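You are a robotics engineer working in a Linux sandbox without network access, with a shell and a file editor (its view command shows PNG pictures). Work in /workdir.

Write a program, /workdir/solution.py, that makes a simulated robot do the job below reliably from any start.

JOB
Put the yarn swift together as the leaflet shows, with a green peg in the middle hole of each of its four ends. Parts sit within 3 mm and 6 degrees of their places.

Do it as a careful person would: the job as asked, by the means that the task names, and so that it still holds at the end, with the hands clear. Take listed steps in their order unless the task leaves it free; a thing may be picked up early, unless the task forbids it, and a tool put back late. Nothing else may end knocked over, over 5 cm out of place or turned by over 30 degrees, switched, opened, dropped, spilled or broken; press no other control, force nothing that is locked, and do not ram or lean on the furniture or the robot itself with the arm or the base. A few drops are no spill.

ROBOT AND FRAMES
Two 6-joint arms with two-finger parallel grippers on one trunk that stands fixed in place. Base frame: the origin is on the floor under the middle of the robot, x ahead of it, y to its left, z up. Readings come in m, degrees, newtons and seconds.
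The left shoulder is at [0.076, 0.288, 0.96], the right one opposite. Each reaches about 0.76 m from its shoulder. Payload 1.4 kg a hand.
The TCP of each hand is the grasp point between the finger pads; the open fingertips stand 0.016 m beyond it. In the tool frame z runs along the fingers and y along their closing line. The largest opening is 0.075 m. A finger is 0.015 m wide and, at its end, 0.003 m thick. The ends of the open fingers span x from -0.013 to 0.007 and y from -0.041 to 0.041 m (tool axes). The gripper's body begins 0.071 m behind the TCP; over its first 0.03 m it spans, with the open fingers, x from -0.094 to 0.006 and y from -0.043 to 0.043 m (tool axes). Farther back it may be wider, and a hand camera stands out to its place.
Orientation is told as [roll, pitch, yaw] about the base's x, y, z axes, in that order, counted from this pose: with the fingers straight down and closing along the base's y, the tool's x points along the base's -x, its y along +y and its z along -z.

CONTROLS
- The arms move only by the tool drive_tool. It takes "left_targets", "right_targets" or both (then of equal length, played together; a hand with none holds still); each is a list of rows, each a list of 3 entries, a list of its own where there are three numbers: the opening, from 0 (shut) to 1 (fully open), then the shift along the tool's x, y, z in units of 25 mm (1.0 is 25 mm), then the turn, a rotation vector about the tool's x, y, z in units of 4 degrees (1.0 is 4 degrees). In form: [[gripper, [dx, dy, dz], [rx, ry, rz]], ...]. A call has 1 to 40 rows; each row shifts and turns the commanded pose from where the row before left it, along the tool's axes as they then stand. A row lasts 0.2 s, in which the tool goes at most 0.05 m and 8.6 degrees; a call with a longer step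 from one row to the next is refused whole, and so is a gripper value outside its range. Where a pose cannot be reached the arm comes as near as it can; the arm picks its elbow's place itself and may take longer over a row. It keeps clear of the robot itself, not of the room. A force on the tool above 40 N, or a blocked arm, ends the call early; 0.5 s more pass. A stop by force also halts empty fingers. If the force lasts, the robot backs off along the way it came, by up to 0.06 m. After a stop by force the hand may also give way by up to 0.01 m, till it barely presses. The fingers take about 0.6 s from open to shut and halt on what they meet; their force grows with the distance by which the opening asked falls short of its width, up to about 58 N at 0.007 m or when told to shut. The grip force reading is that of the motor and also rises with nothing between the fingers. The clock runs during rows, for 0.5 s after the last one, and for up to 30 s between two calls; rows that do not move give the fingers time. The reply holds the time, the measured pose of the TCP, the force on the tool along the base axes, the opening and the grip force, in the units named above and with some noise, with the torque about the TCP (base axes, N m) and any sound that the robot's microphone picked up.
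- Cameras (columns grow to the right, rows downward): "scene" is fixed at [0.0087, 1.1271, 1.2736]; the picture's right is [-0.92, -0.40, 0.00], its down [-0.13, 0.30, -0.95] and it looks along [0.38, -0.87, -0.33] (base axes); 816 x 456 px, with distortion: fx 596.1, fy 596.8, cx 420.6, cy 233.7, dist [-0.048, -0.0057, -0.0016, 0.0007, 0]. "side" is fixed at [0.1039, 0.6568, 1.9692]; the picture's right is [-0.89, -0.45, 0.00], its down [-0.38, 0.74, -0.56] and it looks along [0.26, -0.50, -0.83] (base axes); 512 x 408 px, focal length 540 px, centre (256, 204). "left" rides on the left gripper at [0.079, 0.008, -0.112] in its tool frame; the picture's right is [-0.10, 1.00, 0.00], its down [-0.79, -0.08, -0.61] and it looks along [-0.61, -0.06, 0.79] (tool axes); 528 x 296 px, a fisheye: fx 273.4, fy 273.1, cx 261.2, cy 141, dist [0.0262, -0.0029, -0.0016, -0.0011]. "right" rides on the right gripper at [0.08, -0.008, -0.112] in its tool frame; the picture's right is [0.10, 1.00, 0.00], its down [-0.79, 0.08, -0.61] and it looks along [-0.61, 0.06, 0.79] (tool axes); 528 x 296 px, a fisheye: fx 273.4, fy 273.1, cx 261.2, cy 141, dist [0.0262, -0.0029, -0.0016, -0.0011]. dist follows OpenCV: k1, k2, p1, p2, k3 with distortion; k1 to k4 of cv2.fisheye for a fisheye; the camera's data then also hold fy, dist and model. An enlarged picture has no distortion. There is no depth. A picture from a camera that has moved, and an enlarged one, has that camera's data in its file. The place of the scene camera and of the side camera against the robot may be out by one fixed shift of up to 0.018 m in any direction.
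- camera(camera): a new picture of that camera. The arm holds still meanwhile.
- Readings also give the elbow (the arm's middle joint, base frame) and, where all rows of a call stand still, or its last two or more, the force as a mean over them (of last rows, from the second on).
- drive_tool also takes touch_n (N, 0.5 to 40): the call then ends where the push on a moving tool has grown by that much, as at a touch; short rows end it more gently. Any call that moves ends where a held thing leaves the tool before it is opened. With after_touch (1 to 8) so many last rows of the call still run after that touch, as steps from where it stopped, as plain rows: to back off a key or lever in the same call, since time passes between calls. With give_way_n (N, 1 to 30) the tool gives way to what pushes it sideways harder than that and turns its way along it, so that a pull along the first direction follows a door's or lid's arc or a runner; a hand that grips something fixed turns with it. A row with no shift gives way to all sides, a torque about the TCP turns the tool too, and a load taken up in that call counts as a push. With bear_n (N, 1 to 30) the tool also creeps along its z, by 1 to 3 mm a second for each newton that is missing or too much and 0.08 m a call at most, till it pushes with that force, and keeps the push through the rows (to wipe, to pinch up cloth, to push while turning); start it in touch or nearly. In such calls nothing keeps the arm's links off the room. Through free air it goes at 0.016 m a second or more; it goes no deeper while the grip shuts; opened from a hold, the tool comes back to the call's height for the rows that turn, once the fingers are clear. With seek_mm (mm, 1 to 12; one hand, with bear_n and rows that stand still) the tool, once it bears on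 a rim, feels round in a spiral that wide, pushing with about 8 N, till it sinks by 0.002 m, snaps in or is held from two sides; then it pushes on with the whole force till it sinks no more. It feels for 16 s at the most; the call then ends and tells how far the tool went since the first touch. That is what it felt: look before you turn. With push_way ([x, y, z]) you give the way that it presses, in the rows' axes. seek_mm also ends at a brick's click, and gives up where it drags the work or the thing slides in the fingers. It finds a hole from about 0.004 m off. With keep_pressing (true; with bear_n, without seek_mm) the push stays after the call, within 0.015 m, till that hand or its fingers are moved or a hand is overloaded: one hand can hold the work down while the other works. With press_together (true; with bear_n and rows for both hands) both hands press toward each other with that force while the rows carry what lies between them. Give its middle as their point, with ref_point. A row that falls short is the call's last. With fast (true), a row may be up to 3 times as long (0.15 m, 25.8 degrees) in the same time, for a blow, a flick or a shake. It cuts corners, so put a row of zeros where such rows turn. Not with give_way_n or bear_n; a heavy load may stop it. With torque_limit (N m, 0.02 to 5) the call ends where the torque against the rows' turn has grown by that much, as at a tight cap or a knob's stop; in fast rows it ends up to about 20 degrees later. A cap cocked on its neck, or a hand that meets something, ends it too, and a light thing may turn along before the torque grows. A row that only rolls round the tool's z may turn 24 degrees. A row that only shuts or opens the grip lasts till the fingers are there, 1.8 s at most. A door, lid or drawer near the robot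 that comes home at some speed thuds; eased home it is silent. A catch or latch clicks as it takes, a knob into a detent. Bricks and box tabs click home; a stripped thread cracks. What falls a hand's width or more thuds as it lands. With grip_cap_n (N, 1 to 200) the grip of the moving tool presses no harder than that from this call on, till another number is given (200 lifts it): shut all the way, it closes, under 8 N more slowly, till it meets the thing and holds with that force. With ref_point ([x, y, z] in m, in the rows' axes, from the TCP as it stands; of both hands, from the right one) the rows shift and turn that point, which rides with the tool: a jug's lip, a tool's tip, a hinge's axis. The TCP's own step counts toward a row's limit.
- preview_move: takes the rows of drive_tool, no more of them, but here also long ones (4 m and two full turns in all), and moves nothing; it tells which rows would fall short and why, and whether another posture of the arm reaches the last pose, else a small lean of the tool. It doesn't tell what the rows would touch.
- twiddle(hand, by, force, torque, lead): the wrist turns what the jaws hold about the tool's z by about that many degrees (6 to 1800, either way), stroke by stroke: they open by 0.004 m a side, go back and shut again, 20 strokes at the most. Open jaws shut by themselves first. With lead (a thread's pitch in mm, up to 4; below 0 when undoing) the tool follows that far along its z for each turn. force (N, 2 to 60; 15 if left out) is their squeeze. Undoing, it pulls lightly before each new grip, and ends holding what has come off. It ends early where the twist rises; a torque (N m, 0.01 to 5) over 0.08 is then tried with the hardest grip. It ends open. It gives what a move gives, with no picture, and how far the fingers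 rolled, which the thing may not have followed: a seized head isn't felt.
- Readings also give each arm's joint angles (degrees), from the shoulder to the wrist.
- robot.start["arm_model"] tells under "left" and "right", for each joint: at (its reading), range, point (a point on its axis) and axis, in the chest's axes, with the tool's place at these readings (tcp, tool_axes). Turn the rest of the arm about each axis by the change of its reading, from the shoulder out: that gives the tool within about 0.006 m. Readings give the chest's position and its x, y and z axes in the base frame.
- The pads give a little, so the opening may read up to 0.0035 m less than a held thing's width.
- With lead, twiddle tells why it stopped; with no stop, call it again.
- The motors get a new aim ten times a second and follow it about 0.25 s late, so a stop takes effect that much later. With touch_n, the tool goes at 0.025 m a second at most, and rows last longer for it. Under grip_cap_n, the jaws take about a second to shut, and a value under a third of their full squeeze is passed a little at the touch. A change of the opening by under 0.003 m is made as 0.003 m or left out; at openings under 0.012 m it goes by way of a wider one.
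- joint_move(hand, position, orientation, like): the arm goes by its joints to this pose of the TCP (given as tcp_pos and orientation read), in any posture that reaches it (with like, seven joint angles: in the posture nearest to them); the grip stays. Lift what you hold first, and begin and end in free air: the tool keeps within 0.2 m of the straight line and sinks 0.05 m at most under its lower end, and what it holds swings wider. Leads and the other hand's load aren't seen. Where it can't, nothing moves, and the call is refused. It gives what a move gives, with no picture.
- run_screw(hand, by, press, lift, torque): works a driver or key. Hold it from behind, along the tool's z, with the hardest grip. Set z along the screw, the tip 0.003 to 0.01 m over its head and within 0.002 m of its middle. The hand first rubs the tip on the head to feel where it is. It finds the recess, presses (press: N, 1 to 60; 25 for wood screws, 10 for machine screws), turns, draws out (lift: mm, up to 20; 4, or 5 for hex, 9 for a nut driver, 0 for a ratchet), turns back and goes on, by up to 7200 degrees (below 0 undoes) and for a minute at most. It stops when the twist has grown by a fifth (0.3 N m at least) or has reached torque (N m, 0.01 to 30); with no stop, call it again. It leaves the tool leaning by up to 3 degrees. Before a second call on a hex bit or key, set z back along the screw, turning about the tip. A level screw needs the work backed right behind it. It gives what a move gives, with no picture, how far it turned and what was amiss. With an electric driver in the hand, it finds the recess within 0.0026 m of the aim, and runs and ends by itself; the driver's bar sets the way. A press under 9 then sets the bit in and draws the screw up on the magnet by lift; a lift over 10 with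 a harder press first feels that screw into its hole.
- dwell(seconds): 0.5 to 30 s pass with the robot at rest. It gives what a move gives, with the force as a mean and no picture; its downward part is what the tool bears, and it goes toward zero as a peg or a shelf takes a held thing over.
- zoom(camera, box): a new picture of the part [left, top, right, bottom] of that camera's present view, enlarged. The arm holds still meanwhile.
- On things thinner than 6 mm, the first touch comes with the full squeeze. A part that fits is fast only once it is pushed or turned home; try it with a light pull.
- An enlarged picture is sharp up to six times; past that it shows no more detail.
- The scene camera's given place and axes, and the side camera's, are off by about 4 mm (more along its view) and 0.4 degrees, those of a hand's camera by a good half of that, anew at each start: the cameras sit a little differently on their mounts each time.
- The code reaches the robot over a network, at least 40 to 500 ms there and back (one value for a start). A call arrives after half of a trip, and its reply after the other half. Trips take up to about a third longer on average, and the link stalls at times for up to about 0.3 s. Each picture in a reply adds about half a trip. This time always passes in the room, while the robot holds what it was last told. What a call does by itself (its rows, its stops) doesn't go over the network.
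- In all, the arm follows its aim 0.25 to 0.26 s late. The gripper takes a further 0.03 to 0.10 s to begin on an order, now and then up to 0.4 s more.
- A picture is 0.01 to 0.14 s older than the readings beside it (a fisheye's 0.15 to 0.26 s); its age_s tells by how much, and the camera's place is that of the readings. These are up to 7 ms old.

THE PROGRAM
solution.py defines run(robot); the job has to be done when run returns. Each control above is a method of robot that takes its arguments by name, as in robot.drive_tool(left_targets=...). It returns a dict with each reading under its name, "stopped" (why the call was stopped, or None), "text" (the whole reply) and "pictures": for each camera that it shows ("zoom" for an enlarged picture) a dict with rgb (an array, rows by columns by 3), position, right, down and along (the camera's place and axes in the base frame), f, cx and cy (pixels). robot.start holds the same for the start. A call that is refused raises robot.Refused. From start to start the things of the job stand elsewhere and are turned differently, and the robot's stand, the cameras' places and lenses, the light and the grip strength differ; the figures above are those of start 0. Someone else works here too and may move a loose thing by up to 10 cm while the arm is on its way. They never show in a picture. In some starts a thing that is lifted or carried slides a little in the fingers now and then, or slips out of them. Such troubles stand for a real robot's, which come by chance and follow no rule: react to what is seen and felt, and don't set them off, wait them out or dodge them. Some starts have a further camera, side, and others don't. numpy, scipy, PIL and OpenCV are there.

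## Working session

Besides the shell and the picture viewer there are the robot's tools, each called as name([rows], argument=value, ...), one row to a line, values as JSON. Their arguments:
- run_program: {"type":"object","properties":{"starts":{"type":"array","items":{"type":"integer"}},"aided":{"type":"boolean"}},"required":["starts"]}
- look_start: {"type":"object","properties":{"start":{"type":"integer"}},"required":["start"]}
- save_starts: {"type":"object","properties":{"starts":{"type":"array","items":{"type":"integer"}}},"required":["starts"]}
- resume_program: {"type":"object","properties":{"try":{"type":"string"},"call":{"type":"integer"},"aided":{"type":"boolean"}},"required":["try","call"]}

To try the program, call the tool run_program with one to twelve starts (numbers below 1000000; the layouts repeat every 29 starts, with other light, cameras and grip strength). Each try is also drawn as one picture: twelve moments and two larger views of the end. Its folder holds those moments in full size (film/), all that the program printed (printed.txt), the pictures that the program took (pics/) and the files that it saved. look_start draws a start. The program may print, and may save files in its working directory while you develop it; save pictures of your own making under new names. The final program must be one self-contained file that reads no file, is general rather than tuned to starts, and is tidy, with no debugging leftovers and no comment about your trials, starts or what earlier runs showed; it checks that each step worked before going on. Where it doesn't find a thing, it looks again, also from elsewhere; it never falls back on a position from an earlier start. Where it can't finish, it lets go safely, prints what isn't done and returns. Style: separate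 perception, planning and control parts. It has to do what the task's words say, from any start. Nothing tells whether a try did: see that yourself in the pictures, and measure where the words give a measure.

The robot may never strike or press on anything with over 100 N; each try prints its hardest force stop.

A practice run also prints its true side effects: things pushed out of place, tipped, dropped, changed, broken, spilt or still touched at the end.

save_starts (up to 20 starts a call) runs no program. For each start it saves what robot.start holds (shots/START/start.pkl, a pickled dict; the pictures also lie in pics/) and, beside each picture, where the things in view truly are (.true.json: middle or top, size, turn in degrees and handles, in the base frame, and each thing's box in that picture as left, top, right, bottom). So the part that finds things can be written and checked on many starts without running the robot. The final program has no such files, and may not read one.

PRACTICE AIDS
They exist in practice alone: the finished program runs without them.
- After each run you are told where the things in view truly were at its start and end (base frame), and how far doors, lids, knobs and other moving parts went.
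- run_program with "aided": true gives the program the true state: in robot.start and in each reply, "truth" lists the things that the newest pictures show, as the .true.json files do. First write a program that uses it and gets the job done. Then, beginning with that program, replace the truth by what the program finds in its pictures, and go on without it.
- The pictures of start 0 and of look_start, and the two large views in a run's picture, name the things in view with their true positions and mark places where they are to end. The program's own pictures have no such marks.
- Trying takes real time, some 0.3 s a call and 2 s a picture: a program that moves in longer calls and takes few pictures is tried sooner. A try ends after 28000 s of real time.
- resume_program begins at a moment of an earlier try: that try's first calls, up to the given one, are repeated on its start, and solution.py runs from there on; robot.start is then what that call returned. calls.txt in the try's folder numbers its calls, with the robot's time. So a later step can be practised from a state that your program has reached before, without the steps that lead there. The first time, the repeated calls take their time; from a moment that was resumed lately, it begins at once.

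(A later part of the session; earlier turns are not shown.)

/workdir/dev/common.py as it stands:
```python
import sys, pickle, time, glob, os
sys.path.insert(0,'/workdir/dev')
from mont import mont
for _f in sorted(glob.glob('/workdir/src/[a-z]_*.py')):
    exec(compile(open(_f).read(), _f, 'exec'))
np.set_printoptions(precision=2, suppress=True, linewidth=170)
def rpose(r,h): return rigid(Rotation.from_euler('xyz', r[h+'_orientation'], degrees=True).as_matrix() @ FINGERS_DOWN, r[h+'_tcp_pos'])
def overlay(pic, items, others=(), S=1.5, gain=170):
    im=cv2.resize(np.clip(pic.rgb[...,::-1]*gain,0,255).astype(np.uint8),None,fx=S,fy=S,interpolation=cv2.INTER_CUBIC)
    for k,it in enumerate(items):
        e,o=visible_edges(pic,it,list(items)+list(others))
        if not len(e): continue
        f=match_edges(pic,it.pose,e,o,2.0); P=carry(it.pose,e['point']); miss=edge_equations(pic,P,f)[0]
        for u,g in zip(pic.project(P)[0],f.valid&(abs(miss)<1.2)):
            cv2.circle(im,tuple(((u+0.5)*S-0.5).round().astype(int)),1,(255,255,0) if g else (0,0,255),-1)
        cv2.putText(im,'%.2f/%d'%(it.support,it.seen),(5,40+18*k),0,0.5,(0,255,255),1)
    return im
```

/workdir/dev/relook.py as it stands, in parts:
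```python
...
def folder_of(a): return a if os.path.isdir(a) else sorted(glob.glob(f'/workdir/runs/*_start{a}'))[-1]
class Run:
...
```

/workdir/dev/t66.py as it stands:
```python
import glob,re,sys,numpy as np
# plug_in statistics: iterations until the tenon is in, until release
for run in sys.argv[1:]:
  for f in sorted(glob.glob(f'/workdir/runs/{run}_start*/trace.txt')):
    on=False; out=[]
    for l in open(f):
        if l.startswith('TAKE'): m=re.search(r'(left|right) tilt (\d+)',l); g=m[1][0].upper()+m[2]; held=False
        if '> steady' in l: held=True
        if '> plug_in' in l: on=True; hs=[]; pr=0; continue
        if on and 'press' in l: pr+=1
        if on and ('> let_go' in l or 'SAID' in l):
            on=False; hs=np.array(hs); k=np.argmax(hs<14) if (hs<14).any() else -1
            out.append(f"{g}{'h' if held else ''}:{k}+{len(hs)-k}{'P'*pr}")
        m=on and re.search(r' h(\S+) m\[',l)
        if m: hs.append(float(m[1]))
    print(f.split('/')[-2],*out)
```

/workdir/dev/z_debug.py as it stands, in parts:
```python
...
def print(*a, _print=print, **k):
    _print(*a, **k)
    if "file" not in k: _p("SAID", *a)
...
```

```bash
cd /workdir && python3 dev/t66.py 046 2>&1 | tail -60; cat dev/tr.sh; cat dev/z_debug.py | head -120
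```

```text
046_start35 R28:5+4 R42h:11+4 R20h:13+5 R20h:7+5
046_start60 R28:9+5 L28h:69+11P R42h:4+5 L42:6+7
046_start64 L28:6+5 R35h:7+5 R35h:11+5 R20h:5+5 L58h:8+6
046_start65
046_start68 R20:8+4 R20h:6+5 R28h:14+4 R20h:8+5
046_start69 R35:3+6 R35h:8+4 R42h:7+5 R20h:5+5
046_start70 R35:7+6 R42h:7+6 R28h:7+4 R20h:7+5
046_start71 R35:8+5 R35h:6+4 R42h:9+5 R20h:11+4
046_start72 L35:7+5 R35h:11+5 R42h:7+5 R20h:5+5 R20:0+3
046_start73 R20:8+5 R28h:7+5 R20h:5+5 R20h:4+5
046_start74 R28:11+6 R35h:5+5 R28h:9+4
046_start75 L35:9+5 R35h:14+5 R42h:10+4 R20h:8+5
#!/bin/sh
# tr.sh START [from-pattern] : newest trace of a start
f=$(ls -d /workdir/runs/*_start$1 | tail -1)/trace.txt
sed -n "/${2:-.}/,\$p" $f | grep -v -E "^ +(nudge|jaw)" | cut -c1-${3:-150}


# ---- development tracing (not part of the final program)
import pickle as _pickle, time as _time, traceback as _tb, io as _io, base64 as _b64, zlib as _zl
_LOG = open("trace.txt", "w")
_REC, _LOOKS = [], {}
_STATE = dict(call=0, t=0.0, last={})
def _p(*a): print(*a, file=_LOG, flush=True)
def _f(v, n=1): return "[" + " ".join(f"{x:.{n}f}" for x in np.ravel(v)) + "]"
def _d(a, b):
    e = untwist(inverse(a) @ b); return _f(e[:3] * 1000) + _f(np.degrees(e[3:]))
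class _Robot:
    def __init__(self, robot): self._r, self.start, self.Refused = robot, robot.start, robot.Refused
    def __getattr__(self, name):
        def call(**kw):
            r = getattr(self._r, name)(**kw)
            _STATE["call"] += 1; _STATE["t"] = r.get("time_s", _STATE["t"]); _STATE["last"] = r
            keep = {k: v for k, v in r.items() if k not in ("pictures", "text", "arm_model")}
            keep["pictures"] = {c: {k: v for k, v in p.items() if k != "rgb"} for c, p in (r.get("pictures") or {}).items()}
            _REC.append((name, kw, keep))
            for line in r.get("text", "").splitlines():
                if "sound" in line or "heard" in line or "stopped" in line or "short" in line: _p("   !!", _STATE["call"], line[:200])
            return r
        return call
def _dumps(obj):
    names = {id(v): k for k, v in globals().items() if isinstance(v, Shape) or isinstance(v, type) and v.__module__ == Shape.__module__}
    class P(_pickle.Pickler):
        def persistent_id(s, o): return "robot" if isinstance(o, _Robot) else names.get(id(o))
    f = _io.BytesIO(); P(f, 4).dump(obj); return _zl.compress(f.getvalue())
def _loads(blob, robot):
    class U(_pickle.Unpickler):
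        def persistent_load(s, k): return robot if k == "robot" else globals()[k]
    return U(_io.BytesIO(_zl.decompress(blob))).load()
def _wrap(cls, name, before=None, after=None):
    inner = getattr(cls, name)
    def outer(self, *a, **k):
        if before: before(self, *a, **k)
        out = inner(self, *a, **k)
        if after: after(self, out, *a, **k)
        return out
    setattr(cls, name, outer)
_SHORT = {"one board": "B1", "other board": "B2", "base": "ba", "cross foot": "ft", "lower arm": "lo", "upper arm": "up", "disc": "di",
          "first peg": "p1", "second peg": "p2", "third peg": "p3", "fourth peg": "p4"}
_TRUE = {"base": "swift base", "cross foot": "dark cross foot", "disc": "bearing disc", "lower arm": "swift arm", "upper arm": "swift arm"}
def _off(name, item):
    c = [t["centre"][:2] for t in _STATE["last"].get("truth") or [] if t["name"].endswith(_TRUE.get(name) or ("yarn peg" if "peg" in name else "board"))]
    return min((item.place[:2] - np.array(x) for x in c), key=np.linalg.norm) * 1000 if c else None
def _mis(self, step):
    m = Misfit.of(self.scene.things[step.name], self.seat(step))
    return f"h{1000 * m.height:.1f} m{_f(1000 * (turn('z', 180 - yaw_of(self.hand.pose))[:2, :2] @ m.miss))} l{m.lean:.1f} t{m.twist:.1f}"
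def _looked(self, seen, *a, **k):
    th, step = self.scene.things, _STATE.get("step")
    s = " ".join(f"{_SHORT.get(n, n)}{min(99, th[n].support * 100):.0f}" for n in th if n in seen)
    offs = [o for o in (_off(n, th[n]) for n in seen) if o is not None]
    if offs: s += " W" + _f(np.median(offs, axis=0), 0)
    if step and step.name in seen and self.scene.swift is not None:
        if self.load or k.get("unsure"): s += " " + _mis(self, step)
        if self.load and step.name in PEGS: s += f" above{1000 * Misfit.of(th[step.name], self.level_seat(step)).height:.1f}"
        if self.load and apart(self.load.pose, inverse(self.load.plan.grip.tool))[1] > 2.5: s += " hand" + _d(inverse(self.load.plan.grip.tool), self.load.pose)
        if not self.load and not k.get("unsure") and "plan" in _STATE: s += " grasp" + _d(th[step.name].pose, self.hand.pose @ inverse(_STATE["plan"].grip.tool))
    if "lower arm" in self.scene.built and abs(self.scene.spin) > 1: s += f" spin{self.scene.spin:.1f}"
    if k.get("swift_lost"): s += " SWIFT" + _f(self.scene.swift[:2, 3], 3) + f"y{yaw_of(self.scene.swift):.0f}"
    if k.get("missing"):
        s += "\n      " + " ".join(f"{_SHORT[n]}{_f(th[n].place, 3)}y{yaw_of(th[n].pose):.0f}l{lean_of(th[n].pose):.1f}" for n in k["missing"] if n in th)
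    _p(f"  #{_STATE['call']} {self.hand.side[0]} {s}")
def _looking(self, *a, **k): _LOOKS[_STATE["call"] + 1] = _dumps((self, a, k, _STATE.get("step")))
_wrap(Workplace, "look", before=_looking, after=_looked)
def _taking(self, name, plan, *a, **k):
    _STATE["plan"] = plan
    _p(f"TAKE {name} #{_STATE['call']} t={_STATE['t']} {plan.arm.side} tilt {lean_of(plan.grip.tool):.0f} x{plan.grip.tool[0,3]*1000:.0f} spins {plan.spin} {plan.seat_spin} cost {plan.cost:.0f} at {_f(self.scene.things[name].place, 3)}")
_wrap(Builder, "take", before=_taking)
def _performing(self, step):
    _STATE.update(step=step); _STATE.pop("plan", None)
    if step.name not in self.scene.built:
        _LOOKS[-_STATE["call"]] = _dumps((self, (), {}, step))
        _p(f"STEP {step.name} #{_STATE['call']} seat {_f(self.seat(step)[:3,3],3)} yaw {yaw_of(self.seat(step)):.0f} errors", *[_f(a.errors[:6]) + _f(a.errors[9:12], 0) for a in self.arms])
_wrap(Builder, "perform", before=_performing)
for _n in ("search", "search_swift", "survey", "dive", "sink", "plug_in", "let_go", "recover", "lose", "drag", "set_down", "steady"):
    _wrap(Builder, _n, before=lambda self, *a, _n=_n, **k: _p("   >", _n, *[_f(1000 * (x[:3, 3] if x.ndim == 2 else x)) if isinstance(x, np.ndarray) else _f(1000 * x.way) + _f(lean_of(x.tool)) if isinstance(x, Drag) else f"{x.arm.side} tilt {lean_of(x.grip.tool):.0f} spin {x.spin}" if isinstance(x, Transfer) else x for x in a if not isinstance(x, Step)]))
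_wrap(Hand, "stir", after=lambda self, out, r: _p(f"    stir {1000 * r:.1f}"))
_wrap(Hand, "press", after=lambda self, out, point, force: _p(f"    press {force:.0f}"))
_wrap(Hand, "nudge", after=lambda self, out, *a, **k: _p(f"     nudge err{_f((self.pose - a[0])[:3, 3] * 1000)} lag{_f(self.lag[:3] * 1000)} F{_f(_STATE['last'][self.side + '_force'], 0)} w{self.opening*1000:.1f}"))
_wrap(Hand, "set_opening", after=lambda self, out, o: _p(f"     jaw {o*1000:.0f} -> {self.opening*1000:.1f}"))
def print(*a, _print=print, **k):
    _print(*a, **k)
    if "file" not in k: _p("SAID", *a)
_run, _RESUME = run, None
def run(robot):
    t0 = _time.time(); wrapped = _Robot(robot)
    if _RESUME:
        state = _loads(_b64.b64decode(_RESUME), wrapped)[0]
        Builder.__init__ = lambda self, robot: vars(self).update(vars(state))
        vars(state).setdefault("helper", None); vars(state.scene).setdefault("helper", [])
    try: _run(wrapped)
    except Exception:
        _p(_tb.format_exc()); raise
    finally:
        _p(f"END real {_time.time() - t0:.0f}s cpu {_time.process_time():.0f}s calls {_STATE['call']}")
        _pickle.dump(dict(start=robot.start, calls=_REC, looks=_LOOKS), open("rec.pkl", "wb"))
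```

```bash
cd /workdir && sed -n '/STEP second peg/,$p' runs/046_start75/trace.txt | cut -c1-170 | head -120
```

```text
STEP second peg #334 seat [0.452 -0.046 0.787] yaw 90 errors [0.2 -0.3 0.4 -0.7 0.0 1.9][4 2 1] [-0.1 0.2 -0.2 0.3 -1.2 2.7][5 4 3]
TAKE second peg #334 t=529.4 right tilt 20 x0 spins 15 315 cost 1 at [0.495 -0.251 0.764]
     jaw 40 -> 40.4
  #337 r p293 W[7 -0] grasp[-0.4 1.2 106.4][0.6 -1.0 -0.0]
     nudge err[-0.9 0.5 -0.8] lag[-1.0 0.1 -0.2] F[2 -0 0] w40.4
  #339 r p294 W[5 -1] grasp[0.3 0.3 57.7][0.5 0.8 0.2]
     nudge err[0.7 -0.4 -0.0] lag[-0.1 -0.3 0.9] F[-0 -0 -0] w40.4
  #341 r p298 W[5 -1] grasp[0.8 -0.5 -0.3][0.1 -0.1 0.0]
     jaw 0 -> 14.3
  #344 r p290 W[6 1] h12.3 m[-15.2 -209.1] l0.6 t0.0 above10.7
   > steady first peg left tilt 20 spin 0
     jaw 40 -> 40.4
  #348 l p199 p499 lo90 up96 ba82 W[5 1]
     nudge err[0.4 -1.7 0.2] lag[0.3 -2.2 0.6] F[-0 0 -0] w40.4
  #350 l p199 ft82 lo96 up98 ba80 W[5 1]
     nudge err[0.7 0.1 1.5] lag[0.5 -0.9 1.0] F[-0 0 -0] w40.4
  #352 l p199 ft69 lo99 up98 ba92 W[5 2]
     jaw 0 -> 14.6
     nudge err[0.0 -0.5 -0.4] lag[-0.5 2.2 0.5] F[-0 0 1] w14.3
  #356 r p293 p399 p499 lo91 up87 ba97 W[4 2] h39.4 m[0.7 -1.3] l1.4 t0.0 above40.0
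   > plug_in
  #357 r p293 p480 up84 ba96 W[4 2] h39.8 m[0.3 -1.4] l1.4 t0.0 above40.3
     nudge err[-0.7 1.4 -0.4] lag[-0.5 3.0 1.2] F[1 -0 1] w14.3
  #359 r p291 ft67 up82 ba97 W[5 1] h21.4 m[0.6 2.7] l0.6 t0.0 above22.4
     nudge err[-1.6 1.4 0.2] lag[-0.0 1.9 1.4] F[-1 -1 1] w14.3
  #361 r p290 ft69 up80 ba94 W[6 -0] h18.1 m[-0.6 2.8] l0.5 t0.0 above19.1
     nudge err[0.7 -1.5 -0.7] lag[1.5 0.8 1.6] F[1 1 1] w14.3
  #363 r p292 ft57 up80 ba97 W[6 0] h16.9 m[-0.9 -1.3] l0.6 t0.0 above18.1
     nudge err[-0.0 1.0 0.0] lag[0.6 1.9 2.6] F[2 0 0] w14.3
  #365 r p281 up80 ba96 W[4 2] h17.2 m[0.5 -1.5] l0.8 t0.0 above18.7
     nudge err[-1.1 -0.1 0.5] lag[0.3 1.4 2.5] F[-0 1 0] w14.3
  #367 r p291 ft67 up81 ba98 W[4 2] h18.0 m[-1.3 0.1] l0.6 t0.0 above19.5
     nudge err[1.0 1.5 2.0] lag[1.2 1.9 1.9] F[-1 -1 0] w14.3
  #369 r p287 ft60 up80 ba98 W[4 1] h19.6 m[1.9 -0.0] l1.2 t0.0 above21.1
     nudge err[0.0 -1.0 0.1] lag[0.3 0.7 0.6] F[-6 -2 0] w14.3
  #371 r p292 ft67 up81 ba92 W[5 0] h17.5 m[-0.6 1.3] l0.9 t0.0 above18.8
     nudge err[0.6 -0.3 0.0] lag[0.5 1.5 1.7] F[-2 -0 1] w14.3
  #373 r p291 ft69 up79 ba98 W[6 0] h13.8 m[-0.0 -0.3] l1.0 t0.0 above15.6
     nudge err[-1.4 1.5 -0.3] lag[-0.1 1.8 1.5] F[3 1 -1] w14.3
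  #375 r p290 ft65 up79 ba98 W[5 0] h9.8 m[-0.1 0.0] l0.9 t0.0 above11.5
     nudge err[-0.7 0.8 -1.0] lag[0.4 1.5 2.3] F[-2 -1 -1] w14.3
  #377 r p292 ft64 up79 ba96 W[5 1] h5.5 m[-0.0 0.1] l1.0 t0.0 above7.3
     nudge err[0.4 0.3 1.6] lag[0.5 1.1 2.8] F[1 0 1] w14.3
  #379 r p287 up79 ba96 W[4 1] h4.2 m[0.3 -0.2] l1.0 t0.0 above5.9
     nudge err[0.7 -0.1 0.4] lag[0.3 0.9 1.3] F[0 -1 0] w14.3
  #381 r p275 up80 ba94 W[4 0] h1.3 m[0.1 -0.1] l0.6 t0.0 above3.0
   > let_go
     jaw 40 -> 40.3
     jaw 40 -> 39.5
   !! 385 heard: thud
  #387 r 
  #390 r 
  #391 r ft91 lo87 up94 ba83 W[5 0] spin-59.1 SWIFT[0.434 0.040]y85
  #393 r ft96 lo93 up94 ba88 W[5 -0] spin-58.9
  #395 r ft94 lo89 up97 ba91 W[6 1] spin-59.3
   > lose second peg [481.4 -53.7 788.0]
   > search second peg
  #397 r ft96 lo90 up90 ba71 p287 W[6 0] grasp[-240.9 103.8 -213.6][13.6 -95.1 -14.6] spin-59.1
      p2[0.545 -0.057 0.751]y-134l89.0
SAID Not finished: the second peg is out of reach.
END real 1310s cpu 129s calls 398
```

```bash
cd /workdir && sed -n '/STEP second peg/,$p' runs/046_start64/trace.txt | cut -c1-170 | head -110; cat dev/rat.py; cat dev/t61.py
```

```text
STEP second peg #315 seat [0.389 -0.038 0.788] yaw 90 errors [-0.1 0.1 -0.1 4.2 -0.2 1.8][19 4 -2] [-0.0 0.2 0.5 -7.2 -2.1 2.9][-27 6 4]
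TAKE second peg #315 t=571.3 right tilt 20 x0 spins 15 315 cost 1 at [0.443 -0.259 0.764]
     jaw 40 -> 39.5
  #318 r p295 W[-1 -1] grasp[2.3 3.1 105.1][0.6 -0.4 -0.0]
     nudge err[-0.3 0.6 -0.4] lag[0.9 -0.4 -1.4] F[-0 1 0] w39.5
  #320 r p296 W[-1 -1] grasp[-1.2 0.5 63.2][0.2 -0.2 -0.1]
     nudge err[0.7 0.9 -0.4] lag[1.5 -0.9 -1.3] F[1 1 1] w39.5
  #322 r p297 W[-1 -1] grasp[0.6 -1.8 0.3][-0.4 0.0 0.3]
     jaw 0 -> 14.6
  #325 r p299 W[-2 -0] h14.4 m[-7.1 -229.1] l1.5 t0.0 above13.6
   > steady third peg left tilt 10 spin 0
     jaw 40 -> 39.5
  #329 l p399 p499 ba81 ft91 lo97 up99 W[1 2]
     nudge err[-0.0 -0.7 -1.3] lag[1.9 -0.7 0.1] F[-0 0 0] w39.5
  #331 l p399 p499 ba80 lo99 up99 W[0 2]
     nudge err[1.1 0.3 2.2] lag[2.4 0.1 1.5] F[0 1 -0] w39.5
  #333 l p399 ba88 ft77 lo99 up99 W[0 2]
     jaw 0 -> 14.6
     nudge err[1.0 0.2 0.8] lag[1.6 1.4 -0.1] F[2 3 -0] w14.6
  #337 r p291 p499 ba90 ft69 lo87 up98 W[0 2] h37.2 m[0.4 0.6] l1.0 t0.0 above39.2
   > plug_in
  #338 r p288 ba89 up99 W[0 2] h37.5 m[0.1 0.6] l0.9 t0.0 above39.4
     nudge err[-0.6 0.5 0.2] lag[1.4 0.6 -0.7] F[-1 -1 0] w14.6
  #340 r p289 ba92 ft79 lo97 up99 W[1 2] h20.8 m[-0.2 1.4] l0.9 t0.0 above22.8
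     nudge err[-0.3 0.1 -1.0] lag[1.8 0.1 -1.2] F[1 1 2] w14.6
  #342 r p291 ba95 lo94 up99 W[1 1] h16.9 m[-1.5 1.0] l0.9 t0.0 above18.8
     nudge err[-0.4 0.1 -0.7] lag[2.2 0.3 -1.0] F[0 -0 0] w14.6
  #344 r p290 ba96 lo91 up98 W[0 1] h16.8 m[-1.0 0.9] l1.0 t0.0 above18.5
     nudge err[1.0 0.4 0.3] lag[2.9 0.2 -0.5] F[-0 0 1] w14.6
  #346 r p285 ba94 ft60 lo96 up99 W[0 2] h14.8 m[0.0 -0.5] l1.3 t0.0 above16.8
     nudge err[-0.0 0.5 -0.1] lag[2.1 0.0 -1.1] F[-1 -0 1] w14.6
  #348 r p285 ba94 lo93 up98 W[-1 2] h12.0 m[0.1 -0.4] l1.2 t0.0 above13.9
     nudge err[1.1 0.3 -0.5] lag[2.1 -0.2 -1.2] F[-1 0 -0] w14.6
  #350 r p286 ba98 ft87 lo97 up97 W[-1 2] h8.8 m[-0.0 -0.1] l1.1 t0.0 above10.9
     nudge err[-0.9 0.4 -1.0] lag[1.0 -0.6 -1.0] F[-1 -1 -1] w14.6
  #352 r p288 ba94 ft88 lo91 up99 W[-1 2] h4.9 m[-0.3 0.1] l0.9 t0.0 above6.9
     nudge err[0.8 0.2 0.5] lag[1.8 -0.5 -0.1] F[-0 -1 0] w14.6
  #354 r p284 ba94 lo88 up99 W[-0 2] h2.5 m[-0.2 0.0] l0.8 t0.0 above4.4
     nudge err[0.3 0.3 0.5] lag[0.9 -0.4 -0.8] F[0 -0 1] w14.6
  #356 r p273 ba88 ft88 lo84 up99 W[0 1] h1.0 m[-1.3 0.0] l0.5 t0.0 above2.8
   > let_go
     jaw 40 -> 39.5
     jaw 40 -> 39.5
   !! 360 heard: thud
  #362 r 
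  #365 r p296 W[-1 -1] h6.2 m[2.8 45.7] l6.6 t0.0
  #366 r p465 ba90 ft60 lo97 up96 W[0 -2] spin23.1 SWIFT[0.428 0.066]y0
  #368 r ba81 ft89 lo99 up91 W[-5 -5] spin24.2
  #370 r ba88 ft77 lo93 up95 W[-0 -1] spin24.2
   > lose second peg [477.5 -25.3 788.0]
   > search second peg
  #372 r ba90 ft86 lo93 up96 p275 W[0 -2] grasp[-245.7 -19.2 132.6][-102.3 -34.0 114.2] spin24.1
      p2[0.396 -0.010 0.750]y-117l89.2
TAKE second peg #372 t=694.7 left tilt 80 x-13 spins 10 0 cost 13 at [0.396 -0.010 0.750]
     jaw 36 -> 35.6
  #376 l ft85 lo99 up99 p276 W[0 -1] grasp[-66.3 10.1 5.3][-0.6 -0.9 0.0] spin24.1
     nudge err[0.4 -0.2 -1.3] lag[2.2 -0.8 -2.0] F[0 1 0] w35.6
  #378 l ft83 lo99 up99 p270 W[1 0] grasp[-24.3 3.3 0.5][0.3 -0.2 -0.1] spin24.0
     nudge err[0.4 -0.1 2.0] lag[2.2 -1.6 -0.5] F[-1 2 1] w35.6
  #380 l ft93 lo99 up99 p262 W[0 -0] grasp[-2.2 0.4 -1.1][0.4 0.1 -0.2] spin24.0
     nudge err[0.7 -1.7 1.9] lag[2.7 -2.4 -2.5] F[-0 1 2] w35.6
  #382 l ft92 lo99 up99 p265 W[0 -1] grasp[-2.2 0.9 -0.6][0.1 0.3 -0.0] spin23.9
     jaw 0 -> 14.6
  #385 l ft74 lo99 up99 p299 W[-0 -1] h-2.7 m[-4.8 -82.7] l88.7 t0.0 above-1.9 spin24.1
   > set_down [340.0 176.0 747.8]
  #388 l ft99 up99 p299 W[-0 1] h-3.3 m[181.4 136.3] l89.4 t0.0 above-3.2 spin23.9
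     nudge err[-2.6 -0.6 -0.8] lag[-0.4 -0.6 -1.4] F[0 2 0] w14.6
  #390 l up98 p297 W[0 -16] h-37.7 m[182.8 138.2] l89.5 t0.0 above-37.3 spin24.0
     nudge err[-2.5 -1.2 2.1] lag[0.9 -0.7 -0.9] F[-1 -0 4] w14.6
  #392 l up98 p293 W[0 -16] h-39.3 m[182.2 137.7] l89.6 t0.0 above-39.0 spin24.0
   > let_go
     jaw 36 -> 35.6
  #395 l ft99 up99 p297 W[-1 1] h-38.0 m[182.4 137.9] l89.4 t0.0 spin24.0
TAKE second peg #395 t=756.7 left tilt 58 x-15 spins 0 160 cost 24 at [0.338 0.176 0.750]
     jaw 36 -> 35.6
  #398 l ba97 ft88 lo90 up91 p299 W[-1 1] grasp[-67.6 -1.1 -1.0][-0.1 -0.8 -0.2] spin24.0
     nudge err[-3.6 -2.3 -0.5] lag[-0.6 -1.3 -1.3] F[0 0 1] w35.6
  #400 l ba99 ft99 up87 p297 W[-1 1] grasp[-26.0 2.6 -1.9][0.1 -0.5 0.5] spin23.7
     nudge err[-0.1 -0.9 1.9] lag[1.8 -0.5 -1.0] F[-1 -1 3] w35.6
  #402 l ft99 up94 p272 W[-1 2] grasp[-2.0 -1.1 0.4][0.1 -0.3 -0.3] spin24.0
     nudge err[1.0 -1.1 2.7] lag[0.5 -0.9 -3.2] F[-1 -1 8] w35.4
  #404 l ft99 up92 p269 W[-1 1] grasp[-3.9 -2.1 0.2][-0.2 0.4 -0.6] spin24.0
     nudge err[0.5 -1.7 3.1] lag[-1.5 -1.0 -6.3] F[-2 0 8] w35.4
  #406 l ft99 up91 p269 W[-1 0] grasp[-4.1 -2.1 0.2][-0.1 0.4 -0.3] spin24.0
     nudge err[0.6 -0.6 2.7] lag[-3.2 -0.5 -9.5] F[-2 0 14] w35.4
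  #408 l ft99 up88 p269 W[-2 0] grasp[-3.9 -1.9 0.3][-0.0 0.4 -0.0] spin24.0
     nudge err[1.0 -0.9 2.5] lag[-4.5 -0.9 -12.5] F[-3 2 16] w35.4
  #410 l ft99 up96 p270 W[-1 0] grasp[-2.9 -2.0 0.2][-0.1 0.0 -0.6] spin24.1
     nudge err[0.5 -1.0 2.6] lag[-6.7 -1.3 -15.3] F[-4 1 17] w35.4
  #412 l ft99 up89 p270 W[-1 0] grasp[-3.3 -1.9 0.3][-0.1 -0.1 -0.1] spin24.0
     nudge err[0.6 -1.0 3.2] lag[-8.5 -1.8 -18.0] F[-4 0 22] w35.1
  #414 l ft99 up89 p269 W[-1 1] grasp[-3.8 -2.1 0.2][-0.1 0.3 -0.2] spin24.1
     nudge err[0.7 -1.4 2.7] lag[-10.2 -2.5 -21.5] F[-4 2 26] w35.1
  #416 l ft99 up91 p270 W[-2 0] grasp[-3.8 -2.2 0.2][-0.1 0.3 -0.3] spin24.0
     nudge err[0.4 -0.9 2.5] lag[0.4 -0.6 1.6] F[-4 2 26] w35.1
  #418 l ft99 up95 p270 W[-2 0] grasp[-3.4 -2.3 0.1][-0.2 0.3 -0.5] spin24.0
     jaw 0 -> 14.6
  #422 l ba97 ft99 up77 p299 W[-1 1] h-5.4 m[175.7 139.1] l89.6 t0.0 above-5.2 spin23.7
   > steady fourth peg right tilt 42 spin 15
     jaw 40 -> 39.5
  #426 r ba85 ft92 lo87 up96 W[-0 2] spin24.3
SAID Trying again: the swift is not where it was.
   > recover
     jaw 40 -> 39.5
   > search_swift
  #433 l ba96 ft94 lo99 up95 p298 W[1 2] h193.0 m[-303.4 57.7] l35.0 t0.0 above192.4 spin23.9
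   > steady fourth peg right tilt 42 spin 0
     jaw 40 -> 39.5
  #437 r ba86 ft92 lo87 up96 W[1 2] spin24.1
SAID Trying again: the swift is not where it was.
"""rat.py START from to : compact view of the swift's true state per call, beside the trace"""
from relook import *
import re
R=Run(folder_of(sys.argv[1])); tr={}
pend=[]
for line in open(R.folder+'/trace.txt'):
    m=re.match(r'  #(\d+) ',line)
    if m:
        h=re.search(r' h-?\d.*',line); tr[int(m[1])]=(' '.join(pend),h[0][:60] if h else ''); pend=[]
    elif re.match(r' +(>|stir|press|jaw)|STEP|TAKE|SAID',line): pend.append(' '.join(line.split()[:3]).replace('> ',''))
for n in range(int(sys.argv[2]),min(int(sys.argv[3]),len(R.calls))+1):
    c=R.calls[n-1]; T=R.truth(n)
    b=[t for t in T if t['name'].endswith('base')]
    if not b: continue
    b=b[0]; o=np.array(b['centre'])
    arms=[t for t in T if t['name'].endswith('swift arm')]
    pegs=[t for t in T if 'yarn peg' in t['name'] and np.linalg.norm((t['centre']-o)[:2])<0.2]
    pegs.sort(key=lambda t:np.arctan2(*(t['centre']-o)[1::-1]))
    F=c[2].get('left_force') if 'left_targets' in c[1] else c[2].get('right_force') if 'right_targets' in c[1] else None
    print(n,c[0][0],'%6s'%(c[2].get('time_s') or ''),'b%d,%d'%tuple(np.round(o[:2]*1000)),' '.join('a%d/%d/%d'%(round(t['centre'][2]*1000)-779,t['yaw'],min(t['tilt'],180-t['tilt'])) for t in arms),
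       ' '.join('p%d/%d/%d'%(round(t['centre'][2]*1000)-822,t['yaw'],t['tilt']) for t in pegs), *tr.get(n,''))
from relook import *
R=Run(folder_of(sys.argv[1]))
for n in range(int(sys.argv[2]),int(sys.argv[3])):
    name,kw,r=R.calls[n-1]
    if name=='zoom':
        print(n,' | '.join('%s %s %s'%(t['name'][-9:],np.round(np.array(t.get('centre',t.get('top')))*1000,1),t.get('turn',t.get('yaw'))) for t in R.truth(n) if any(k in t['name'] for k in sys.argv[4].split(','))))
```

```bash
cd /workdir/dev && python3 rat.py 75 345 392; python3 rat.py 64 326 370; python3 - <<'E'
from relook import *
for s,rng in (('75',range(380,389)),('64',range(355,363))):
    R=Run(folder_of(s))
    for n in rng:
        name,kw,r=R.calls[n-1]
        side='left' if 'left_targets' in kw else 'right' if 'right_targets' in kw else kw.get('camera')
        rows=kw.get(side+'_targets') if side else None
        print(s,n,name,side,len(rows) if rows else '',r.get('time_s'),r.get(side+'_tcp_pos'),r.get(side+'_orientation'),r.get(side+'_force'),r.get(side+'_gripper_width'))
E
```

```text
345 d  551.6 b446,58 a0/0/0 a0/-90/0 p0/-49/0 p0/-95/0 p0/-51/0
346 d  553.1 b446,58 a0/0/0 a0/-90/0 p0/-49/0 p0/-95/0 p0/-51/0
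347 d  556.7 b446,58 a0/0/0 a0/-90/0 p0/-49/0 p0/-95/0 p0/-51/0
348 z        b446,58 a0/0/0 a0/-90/0 p0/-49/0 p0/-95/0 p0/-51/0 steady first jaw 40 -> 
349 d  559.8 b446,58 a0/0/0 a0/-90/0 p0/-49/0 p0/-95/0 p0/-51/0
350 z        b446,58 a0/0/0 a0/-90/0 p0/-49/0 p0/-95/0 p0/-51/0  
351 d  563.2 b446,58 a0/0/0 a0/-90/0 p0/-49/0 p0/-95/0 p0/-51/0
352 z        b446,58 a0/0/0 a0/-90/0 p0/-49/0 p0/-95/0 p0/-51/0  
353 d  565.7 b446,58 a0/0/0 a0/-90/0 p0/-49/0 p0/-95/0 p0/-51/1
354 d  570.5 b446,58 a0/0/0 a0/-90/0 p0/-49/0 p117/-63/1 p0/-95/0 p0/-51/1
355 d  572.4 b446,58 a0/0/0 a0/-90/0 p0/-49/0 p41/-63/1 p0/-95/0 p0/-51/1
356 z        b446,58 a0/0/0 a0/-90/0 p0/-49/0 p41/-63/1 p0/-95/0 p0/-51/1 jaw 0 ->  h39.4 m[0.7 -1.3] l1.4 t0.0 above40.0
357 z        b446,58 a0/0/0 a0/-90/0 p0/-49/0 p41/-63/1 p0/-95/0 p0/-51/1 plug_in  h39.8 m[0.3 -1.4] l1.4 t0.0 above40.3
358 d  576.9 b446,58 a0/0/0 a0/-90/0 p0/-49/0 p22/-62/1 p0/-95/0 p0/-51/1
359 z        b446,58 a0/0/0 a0/-90/0 p0/-49/0 p22/-62/1 p0/-95/0 p0/-51/1   h21.4 m[0.6 2.7] l0.6 t0.0 above22.4
360 d  580.0 b446,58 a0/0/0 a0/-90/0 p0/-49/0 p19/-62/1 p0/-95/0 p0/-51/1
361 z        b446,58 a0/0/0 a0/-90/0 p0/-49/0 p19/-62/1 p0/-95/0 p0/-51/1   h18.1 m[-0.6 2.8] l0.5 t0.0 above19.1
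362 d  583.5 b446,58 a0/0/0 a0/-90/0 p0/-49/0 p18/-62/0 p0/-95/0 p-1/-51/1
363 z        b446,58 a0/0/0 a0/-90/0 p0/-49/0 p18/-62/0 p0/-95/0 p-1/-51/1   h16.9 m[-0.9 -1.3] l0.6 t0.0 above18.1
364 d  587.0 b446,58 a0/0/0 a0/-90/1 p0/-49/0 p19/-63/1 p0/-95/0 p-1/-51/1
365 z        b446,58 a0/0/0 a0/-90/1 p0/-49/0 p19/-63/1 p0/-95/0 p-1/-51/1   h17.2 m[0.5 -1.5] l0.8 t0.0 above18.7
366 d  590.3 b446,58 a0/0/0 a0/-90/1 p0/-49/0 p20/-62/0 p0/-95/0 p-1/-51/1
367 z        b446,58 a0/0/0 a0/-90/1 p0/-49/0 p20/-62/0 p0/-95/0 p-1/-51/1   h18.0 m[-1.3 0.1] l0.6 t0.0 above19.5
368 d  593.8 b446,58 a0/0/0 a0/-90/1 p0/-49/0 p21/-62/1 p0/-95/0 p-1/-51/1
369 z        b446,58 a0/0/0 a0/-90/1 p0/-49/0 p21/-62/1 p0/-95/0 p-1/-51/1   h19.6 m[1.9 -0.0] l1.2 t0.0 above21.1
370 d  597.5 b446,58 a0/0/0 a0/-90/1 p0/-49/0 p19/-62/1 p0/-95/0 p-1/-51/0
371 z        b446,58 a0/0/0 a0/-90/1 p0/-49/0 p19/-62/1 p0/-95/0 p-1/-51/0   h17.5 m[-0.6 1.3] l0.9 t0.0 above18.8
372 d  601.0 b446,58 a0/0/0 a0/-90/1 p0/-49/0 p15/-62/0 p0/-95/0 p-1/-51/0
373 z        b446,58 a0/0/0 a0/-90/1 p0/-49/0 p15/-62/0 p0/-95/0 p-1/-51/0   h13.8 m[-0.0 -0.3] l1.0 t0.0 above15.6
374 d  604.5 b446,58 a0/0/0 a0/-90/1 p0/-49/0 p12/-62/0 p0/-95/0 p-1/-51/0
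375 z        b446,58 a0/0/0 a0/-90/1 p0/-49/0 p12/-62/0 p0/-95/0 p-1/-51/0   h9.8 m[-0.1 0.0] l0.9 t0.0 above11.5
376 d  608.3 b446,58 a0/0/0 a0/-90/1 p0/-49/0 p7/-62/0 p0/-95/0 p-1/-51/0
377 z        b446,58 a0/0/0 a0/-90/1 p0/-49/0 p7/-62/0 p0/-95/0 p-1/-51/0   h5.5 m[-0.0 0.1] l1.0 t0.0 above7.3
378 d  611.6 b446,58 a0/0/0 a0/-89/1 p0/-49/0 p6/-62/0 p0/-95/0 p-1/-51/0
379 z        b446,58 a0/0/0 a0/-89/1 p0/-49/0 p6/-62/0 p0/-95/0 p-1/-51/0   h4.2 m[0.3 -0.2] l1.0 t0.0 above5.9
380 d  615.4 b446,58 a0/0/0 a0/-89/1 p0/-49/0 p3/-62/0 p0/-95/0 p-1/-51/0
381 z        b446,58 a0/0/0 a0/-89/1 p0/-49/0 p3/-62/0 p0/-95/0 p-1/-51/0   h1.3 m[0.1 -0.1] l0.6 t0.0 above3.0
382 d  620.8 b446,58 a0/0/0 a0/-89/1 p0/-49/0 p2/-62/1 p0/-95/0 p-1/-51/0
383 d  623.3 b446,58 a0/0/0 a0/-89/1 p0/-49/0 p2/-62/1 p0/-95/0 p-1/-51/0
384 d  625.0 b448,56 a1/-6/2 a2/-97/6 p-25/-117/82 p7/-85/8 p4/-108/5 p-1/-62/5
385 d  627.6 b430,41 a0/-38/0 a3/-128/2 p5/-116/3 p2/-117/1 p1/-161/4 p-814/-158/90
386 d  630.9 b427,41 a1/-53/2 a5/-144/5 p8/-132/5 p-3/-132/5 p-814/-158/90
387 z        b430,38 a1/-47/2 a2/-136/6 p-2/-125/9 p-2/-126/2 p-814/-158/90 let_go jaw 40 -> jaw 40 -> 
388 d  637.3 b429,40 a0/-64/0 a0/-153/0 p-70/-147/83 p-74/135/90 p-814/-158/90
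389 d  640.0 b429,40 a0/-64/0 a0/-153/0 p-70/-147/83 p-74/135/90 p-814/-158/90
390 z        b429,40 a0/-64/0 a0/-153/0 p-70/-147/83 p-74/135/90 p-814/-158/90  
391 z        b429,40 a0/-64/0 a0/-153/0 p-70/-147/83 p-74/135/90 p-814/-158/90  
392 d  652.4 b429,40 a0/-64/0 a0/-153/0 p-70/-147/83 p-74/135/90 p-814/-158/90
326 d  595.7 b386,65 a0/0/0 a0/-90/0 p0/14/0 p0/-61/0 p0/-41/0
327 d  597.3 b386,65 a0/0/0 a0/-90/0 p0/14/0 p0/-61/0 p0/-41/0
328 d  600.9 b386,65 a0/0/0 a0/-90/0 p0/14/0 p0/-61/0 p0/-41/0
329 z        b386,65 a0/0/0 a0/-90/0 p0/14/0 p0/-61/0 p0/-41/0 steady third jaw 40 -> 
330 d  604.4 b386,65 a0/0/0 a0/-90/0 p0/14/0 p0/-61/0 p0/-41/0
331 z        b386,65 a0/0/0 a0/-90/0 p0/14/0 p0/-61/0 p0/-41/0  
332 d  608.3 b386,65 a0/0/0 a0/-90/0 p0/14/0 p0/-61/0 p0/-41/0
333 z        b386,65 a0/0/0 a0/-90/0 p0/14/0 p0/-61/0 p0/-41/0  
334 d  611.3 b386,65 a0/0/0 a0/-89/1 p0/14/0 p-2/-62/0 p0/-41/0
335 d  615.7 b386,65 a0/0/0 a0/-89/1 p117/-59/1 p0/14/0 p-2/-62/0 p0/-41/0
336 d  617.9 b386,65 a0/0/0 a0/-89/1 p41/-59/1 p0/14/0 p-2/-62/0 p0/-41/0
337 z        b386,65 a0/0/0 a0/-89/1 p41/-59/1 p0/14/0 p-2/-62/0 p0/-41/0 jaw 0 ->  h37.2 m[0.4 0.6] l1.0 t0.0 above39.2
338 z        b386,65 a0/0/0 a0/-89/1 p41/-59/1 p0/14/0 p-2/-62/0 p0/-41/0 plug_in  h37.5 m[0.1 0.6] l0.9 t0.0 above39.4
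339 d  621.5 b386,65 a0/0/0 a0/-89/1 p24/-57/0 p0/14/0 p-2/-62/0 p0/-41/0
340 z        b386,65 a0/0/0 a0/-89/1 p24/-57/0 p0/14/0 p-2/-62/0 p0/-41/0   h20.8 m[-0.2 1.4] l0.9 t0.0 above22.8
341 d  624.1 b386,65 a0/0/0 a0/-89/1 p19/-58/0 p0/14/0 p-2/-62/0 p0/-41/0
342 z        b386,65 a0/0/0 a0/-89/1 p19/-58/0 p0/14/0 p-2/-62/0 p0/-41/0   h16.9 m[-1.5 1.0] l0.9 t0.0 above18.8
343 d  626.7 b386,65 a0/0/0 a0/-89/1 p19/-58/0 p0/14/0 p-1/-62/0 p0/-41/0
344 z        b386,65 a0/0/0 a0/-89/1 p19/-58/0 p0/14/0 p-1/-62/0 p0/-41/0   h16.8 m[-1.0 0.9] l1.0 t0.0 above18.5
345 d  629.1 b386,65 a0/0/0 a0/-89/1 p17/-58/0 p0/14/0 p-1/-62/0 p0/-41/0
346 z        b386,65 a0/0/0 a0/-89/1 p17/-58/0 p0/14/0 p-1/-62/0 p0/-41/0   h14.8 m[0.0 -0.5] l1.3 t0.0 above16.8
347 d  631.9 b386,65 a0/0/0 a0/-89/1 p14/-58/0 p0/14/0 p-1/-62/0 p0/-41/0
348 z        b386,65 a0/0/0 a0/-89/1 p14/-58/0 p0/14/0 p-1/-62/0 p0/-41/0   h12.0 m[0.1 -0.4] l1.2 t0.0 above13.9
349 d  634.5 b386,65 a0/0/0 a0/-89/1 p11/-58/0 p0/14/0 p-1/-62/0 p0/-41/0
350 z        b386,65 a0/0/0 a0/-89/1 p11/-58/0 p0/14/0 p-1/-62/0 p0/-41/0   h8.8 m[-0.0 -0.1] l1.1 t0.0 above10.9
351 d  637.4 b386,65 a0/0/0 a0/-90/1 p7/-58/0 p0/14/0 p-1/-62/0 p0/-41/0
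352 z        b386,65 a0/0/0 a0/-90/1 p7/-58/0 p0/14/0 p-1/-62/0 p0/-41/0   h4.9 m[-0.3 0.1] l0.9 t0.0 above6.9
353 d  640.0 b386,65 a0/0/0 a0/-90/1 p5/-58/0 p0/14/0 p-1/-62/0 p0/-41/0
354 z        b386,65 a0/0/0 a0/-90/1 p5/-58/0 p0/14/0 p-1/-62/0 p0/-41/0   h2.5 m[-0.2 0.0] l0.8 t0.0 above4.4
355 d  642.4 b386,65 a0/0/0 a0/-90/1 p3/-58/0 p0/14/0 p-1/-62/0 p0/-41/0
356 z        b386,65 a0/0/0 a0/-90/1 p3/-58/0 p0/14/0 p-1/-62/0 p0/-41/0   h1.0 m[-1.3 0.0] l0.5 t0.0 above2.8
357 d  645.9 b386,65 a0/0/0 a0/-90/1 p2/-58/1 p0/14/0 p-1/-62/0 p0/-41/0
358 d  648.6 b386,65 a0/0/0 a0/-90/1 p2/-58/1 p0/14/0 p-1/-62/0 p0/-41/0
359 d  650.5 b385,72 a1/-39/0 a0/-129/1 p0/-162/3 p1/17/4 p4/-72/3 p4/-118/1
360 d  653.2 b395,74 a0/-119/1 a1/151/3 p-2/-84/3 p-74/-168/90 p3/138/3 p-1/118/4
361 d  656.5 b411,81 a1/-164/3 a4/106/4 p6/-153/5 p-1/26/1 p4/95/6
362 z        b413,78 a0/-141/1 a1/129/1 p2/-107/0 p-1/25/1 p2/118/3 let_go jaw 40 -> jaw 40 -> 
363 d  663.4 b427,71 a0/-107/1 a1/163/1 p-66/-93/99 p-1/131/1 p1/175/4
364 d  666.2 b430,69 a0/-45/0 a1/-135/2 p-2/-169/3 p-66/-92/99 p-56/13/90
365 z        b429,68 a0/-46/0 a2/-136/1 p-71/-8/88 p2/-169/2 p-66/-91/99   h6.2 m[2.8 45.7] l6.6 t0.0
366 z        b428,67 a0/-67/0 a0/-156/0 p9/102/6 p-66/-91/99  
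367 d  681.2 b435,72 a0/-66/0 a0/-156/0 p-74/-22/90 p-66/-93/99
368 z        b435,72 a0/-66/0 a0/-156/0 p-74/-22/90 p-66/-93/99  
369 d  689.2 b435,72 a0/-66/0 a0/-156/0 p-74/-22/90 p-66/-93/99
370 z        b435,72 a0/-66/0 a0/-156/0 p-74/-22/90 p-66/-93/99  
75 380 drive_tool right 3 615.4 [0.45, -0.0423, 0.839] [1.8, -18.2, 42.9] [0.0, -0.7, 0.3] 0.0143
75 381 zoom right  None None None None None
75 382 drive_tool right 4 620.8 [0.45, -0.0423, 0.8389] [1.8, -18.2, 42.8] [0.7, 0.7, 0.8] 0.0403
75 383 drive_tool right 9 623.3 [0.4502, -0.0436, 0.9265] [1.9, -18.0, 42.8] [-1.4, -2.3, -1.4] 0.0403
75 384 drive_tool left 4 625.0 [0.4499, 0.1615, 0.8344] [0.7, -19.3, -17.4] [0.7, -0.5, 0.0] 0.0395
75 385 drive_tool left 9 627.6 [0.45, 0.1627, 0.9209] [0.8, -18.7, -17.4] [3.0, -1.3, -0.4] 0.0395
75 386 drive_tool left 13 630.9 [0.2386, 0.3397, 1.0167] [0.5, -9.1, -2.0] [0.0, 0.0, 0.5] 0.0395
75 387 zoom right  None None None None NoneTraceback (most recent call last):
  File "<stdin>", line 8, in <module>
TypeError: unsupported operand type(s) for +: 'NoneType' and 'str'
```

```bash
cd /workdir && cat dev/t65.py; python3 dev/t65.py 045 046 2>&1 | tail -100; ls runs | cut -d_ -f1 | uniq -c | tail -14
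```

```text
from relook import *
import re
for f in sorted(sum([glob.glob(f'/workdir/runs/{a}_start*') for a in sys.argv[1:]],[])):
    R=Run(f); rows=[]; on=False; out=[]
    L=open(f+'/trace.txt').read().splitlines()
    for k,line in enumerate(L):
        if '> plug_in' in line: on=True; rows=[]
        m=re.match(r'  #(\d+) .* h(-?[\d.]+) m\[(\S+) (\S+)\] l([\d.]+).*above(-?[\d.]+)',line)
        if on and m: rows.append([float(x) for x in m.groups()])
        if on and '> let_go' in line:
            on=False; r=np.array(rows); n=int(r[-1,0]); pre=r[(r[:,1]>18)&(r[:,1]<50)]
            def pegs(n): 
                T=R.truth(n); return [t for t in T if 'yarn peg' in t['name'] and t['centre'][2]>0.81]
            a=pegs(n); n2=next(j for j in range(n+3,n+9) if R.calls[j-1][0]=='zoom'); b=pegs(n2)
            d=[]
            for t in a:
                u=min(b,key=lambda u:np.linalg.norm(np.subtract(u['centre'],t['centre']))) if b else None
                d.append('z%d dy%d'%(round(t['centre'][2]*1000-822),wrap(u['yaw']-t['yaw'])) if u else 'gone')
            out.append('n%d h%.1f tip%.1f pre%.1f %s'%(len(r),r[-1,1],r[-1,1]-r[-1,5],np.mean(pre[:,1]-pre[:,5]) if len(pre) else 0,','.join(d)))
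    print(f[-11:],' | '.join(out))
045_start32 n15 h0.9 tip-0.3 pre-0.6 z1 dy0 | n11 h-0.1 tip0.1 pre0.6 z0 dy0,z0 dy0
Traceback (most recent call last):
  File "/workdir/dev/t65.py", line 11, in <module>
    on=False; r=np.array(rows); n=int(r[-1,0]); pre=r[(r[:,1]>18)&(r[:,1]<50)]
                                      ~^^^^^^
IndexError: too many indices for array: array is 1-dimensional, but 2 were indexed
      1 033
      8 034
     12 035
      6 036
      1 037
      1 038
      1 039
     12 040
     12 041
      1 042
      1 043
      1 044
     12 045
     12 046
```

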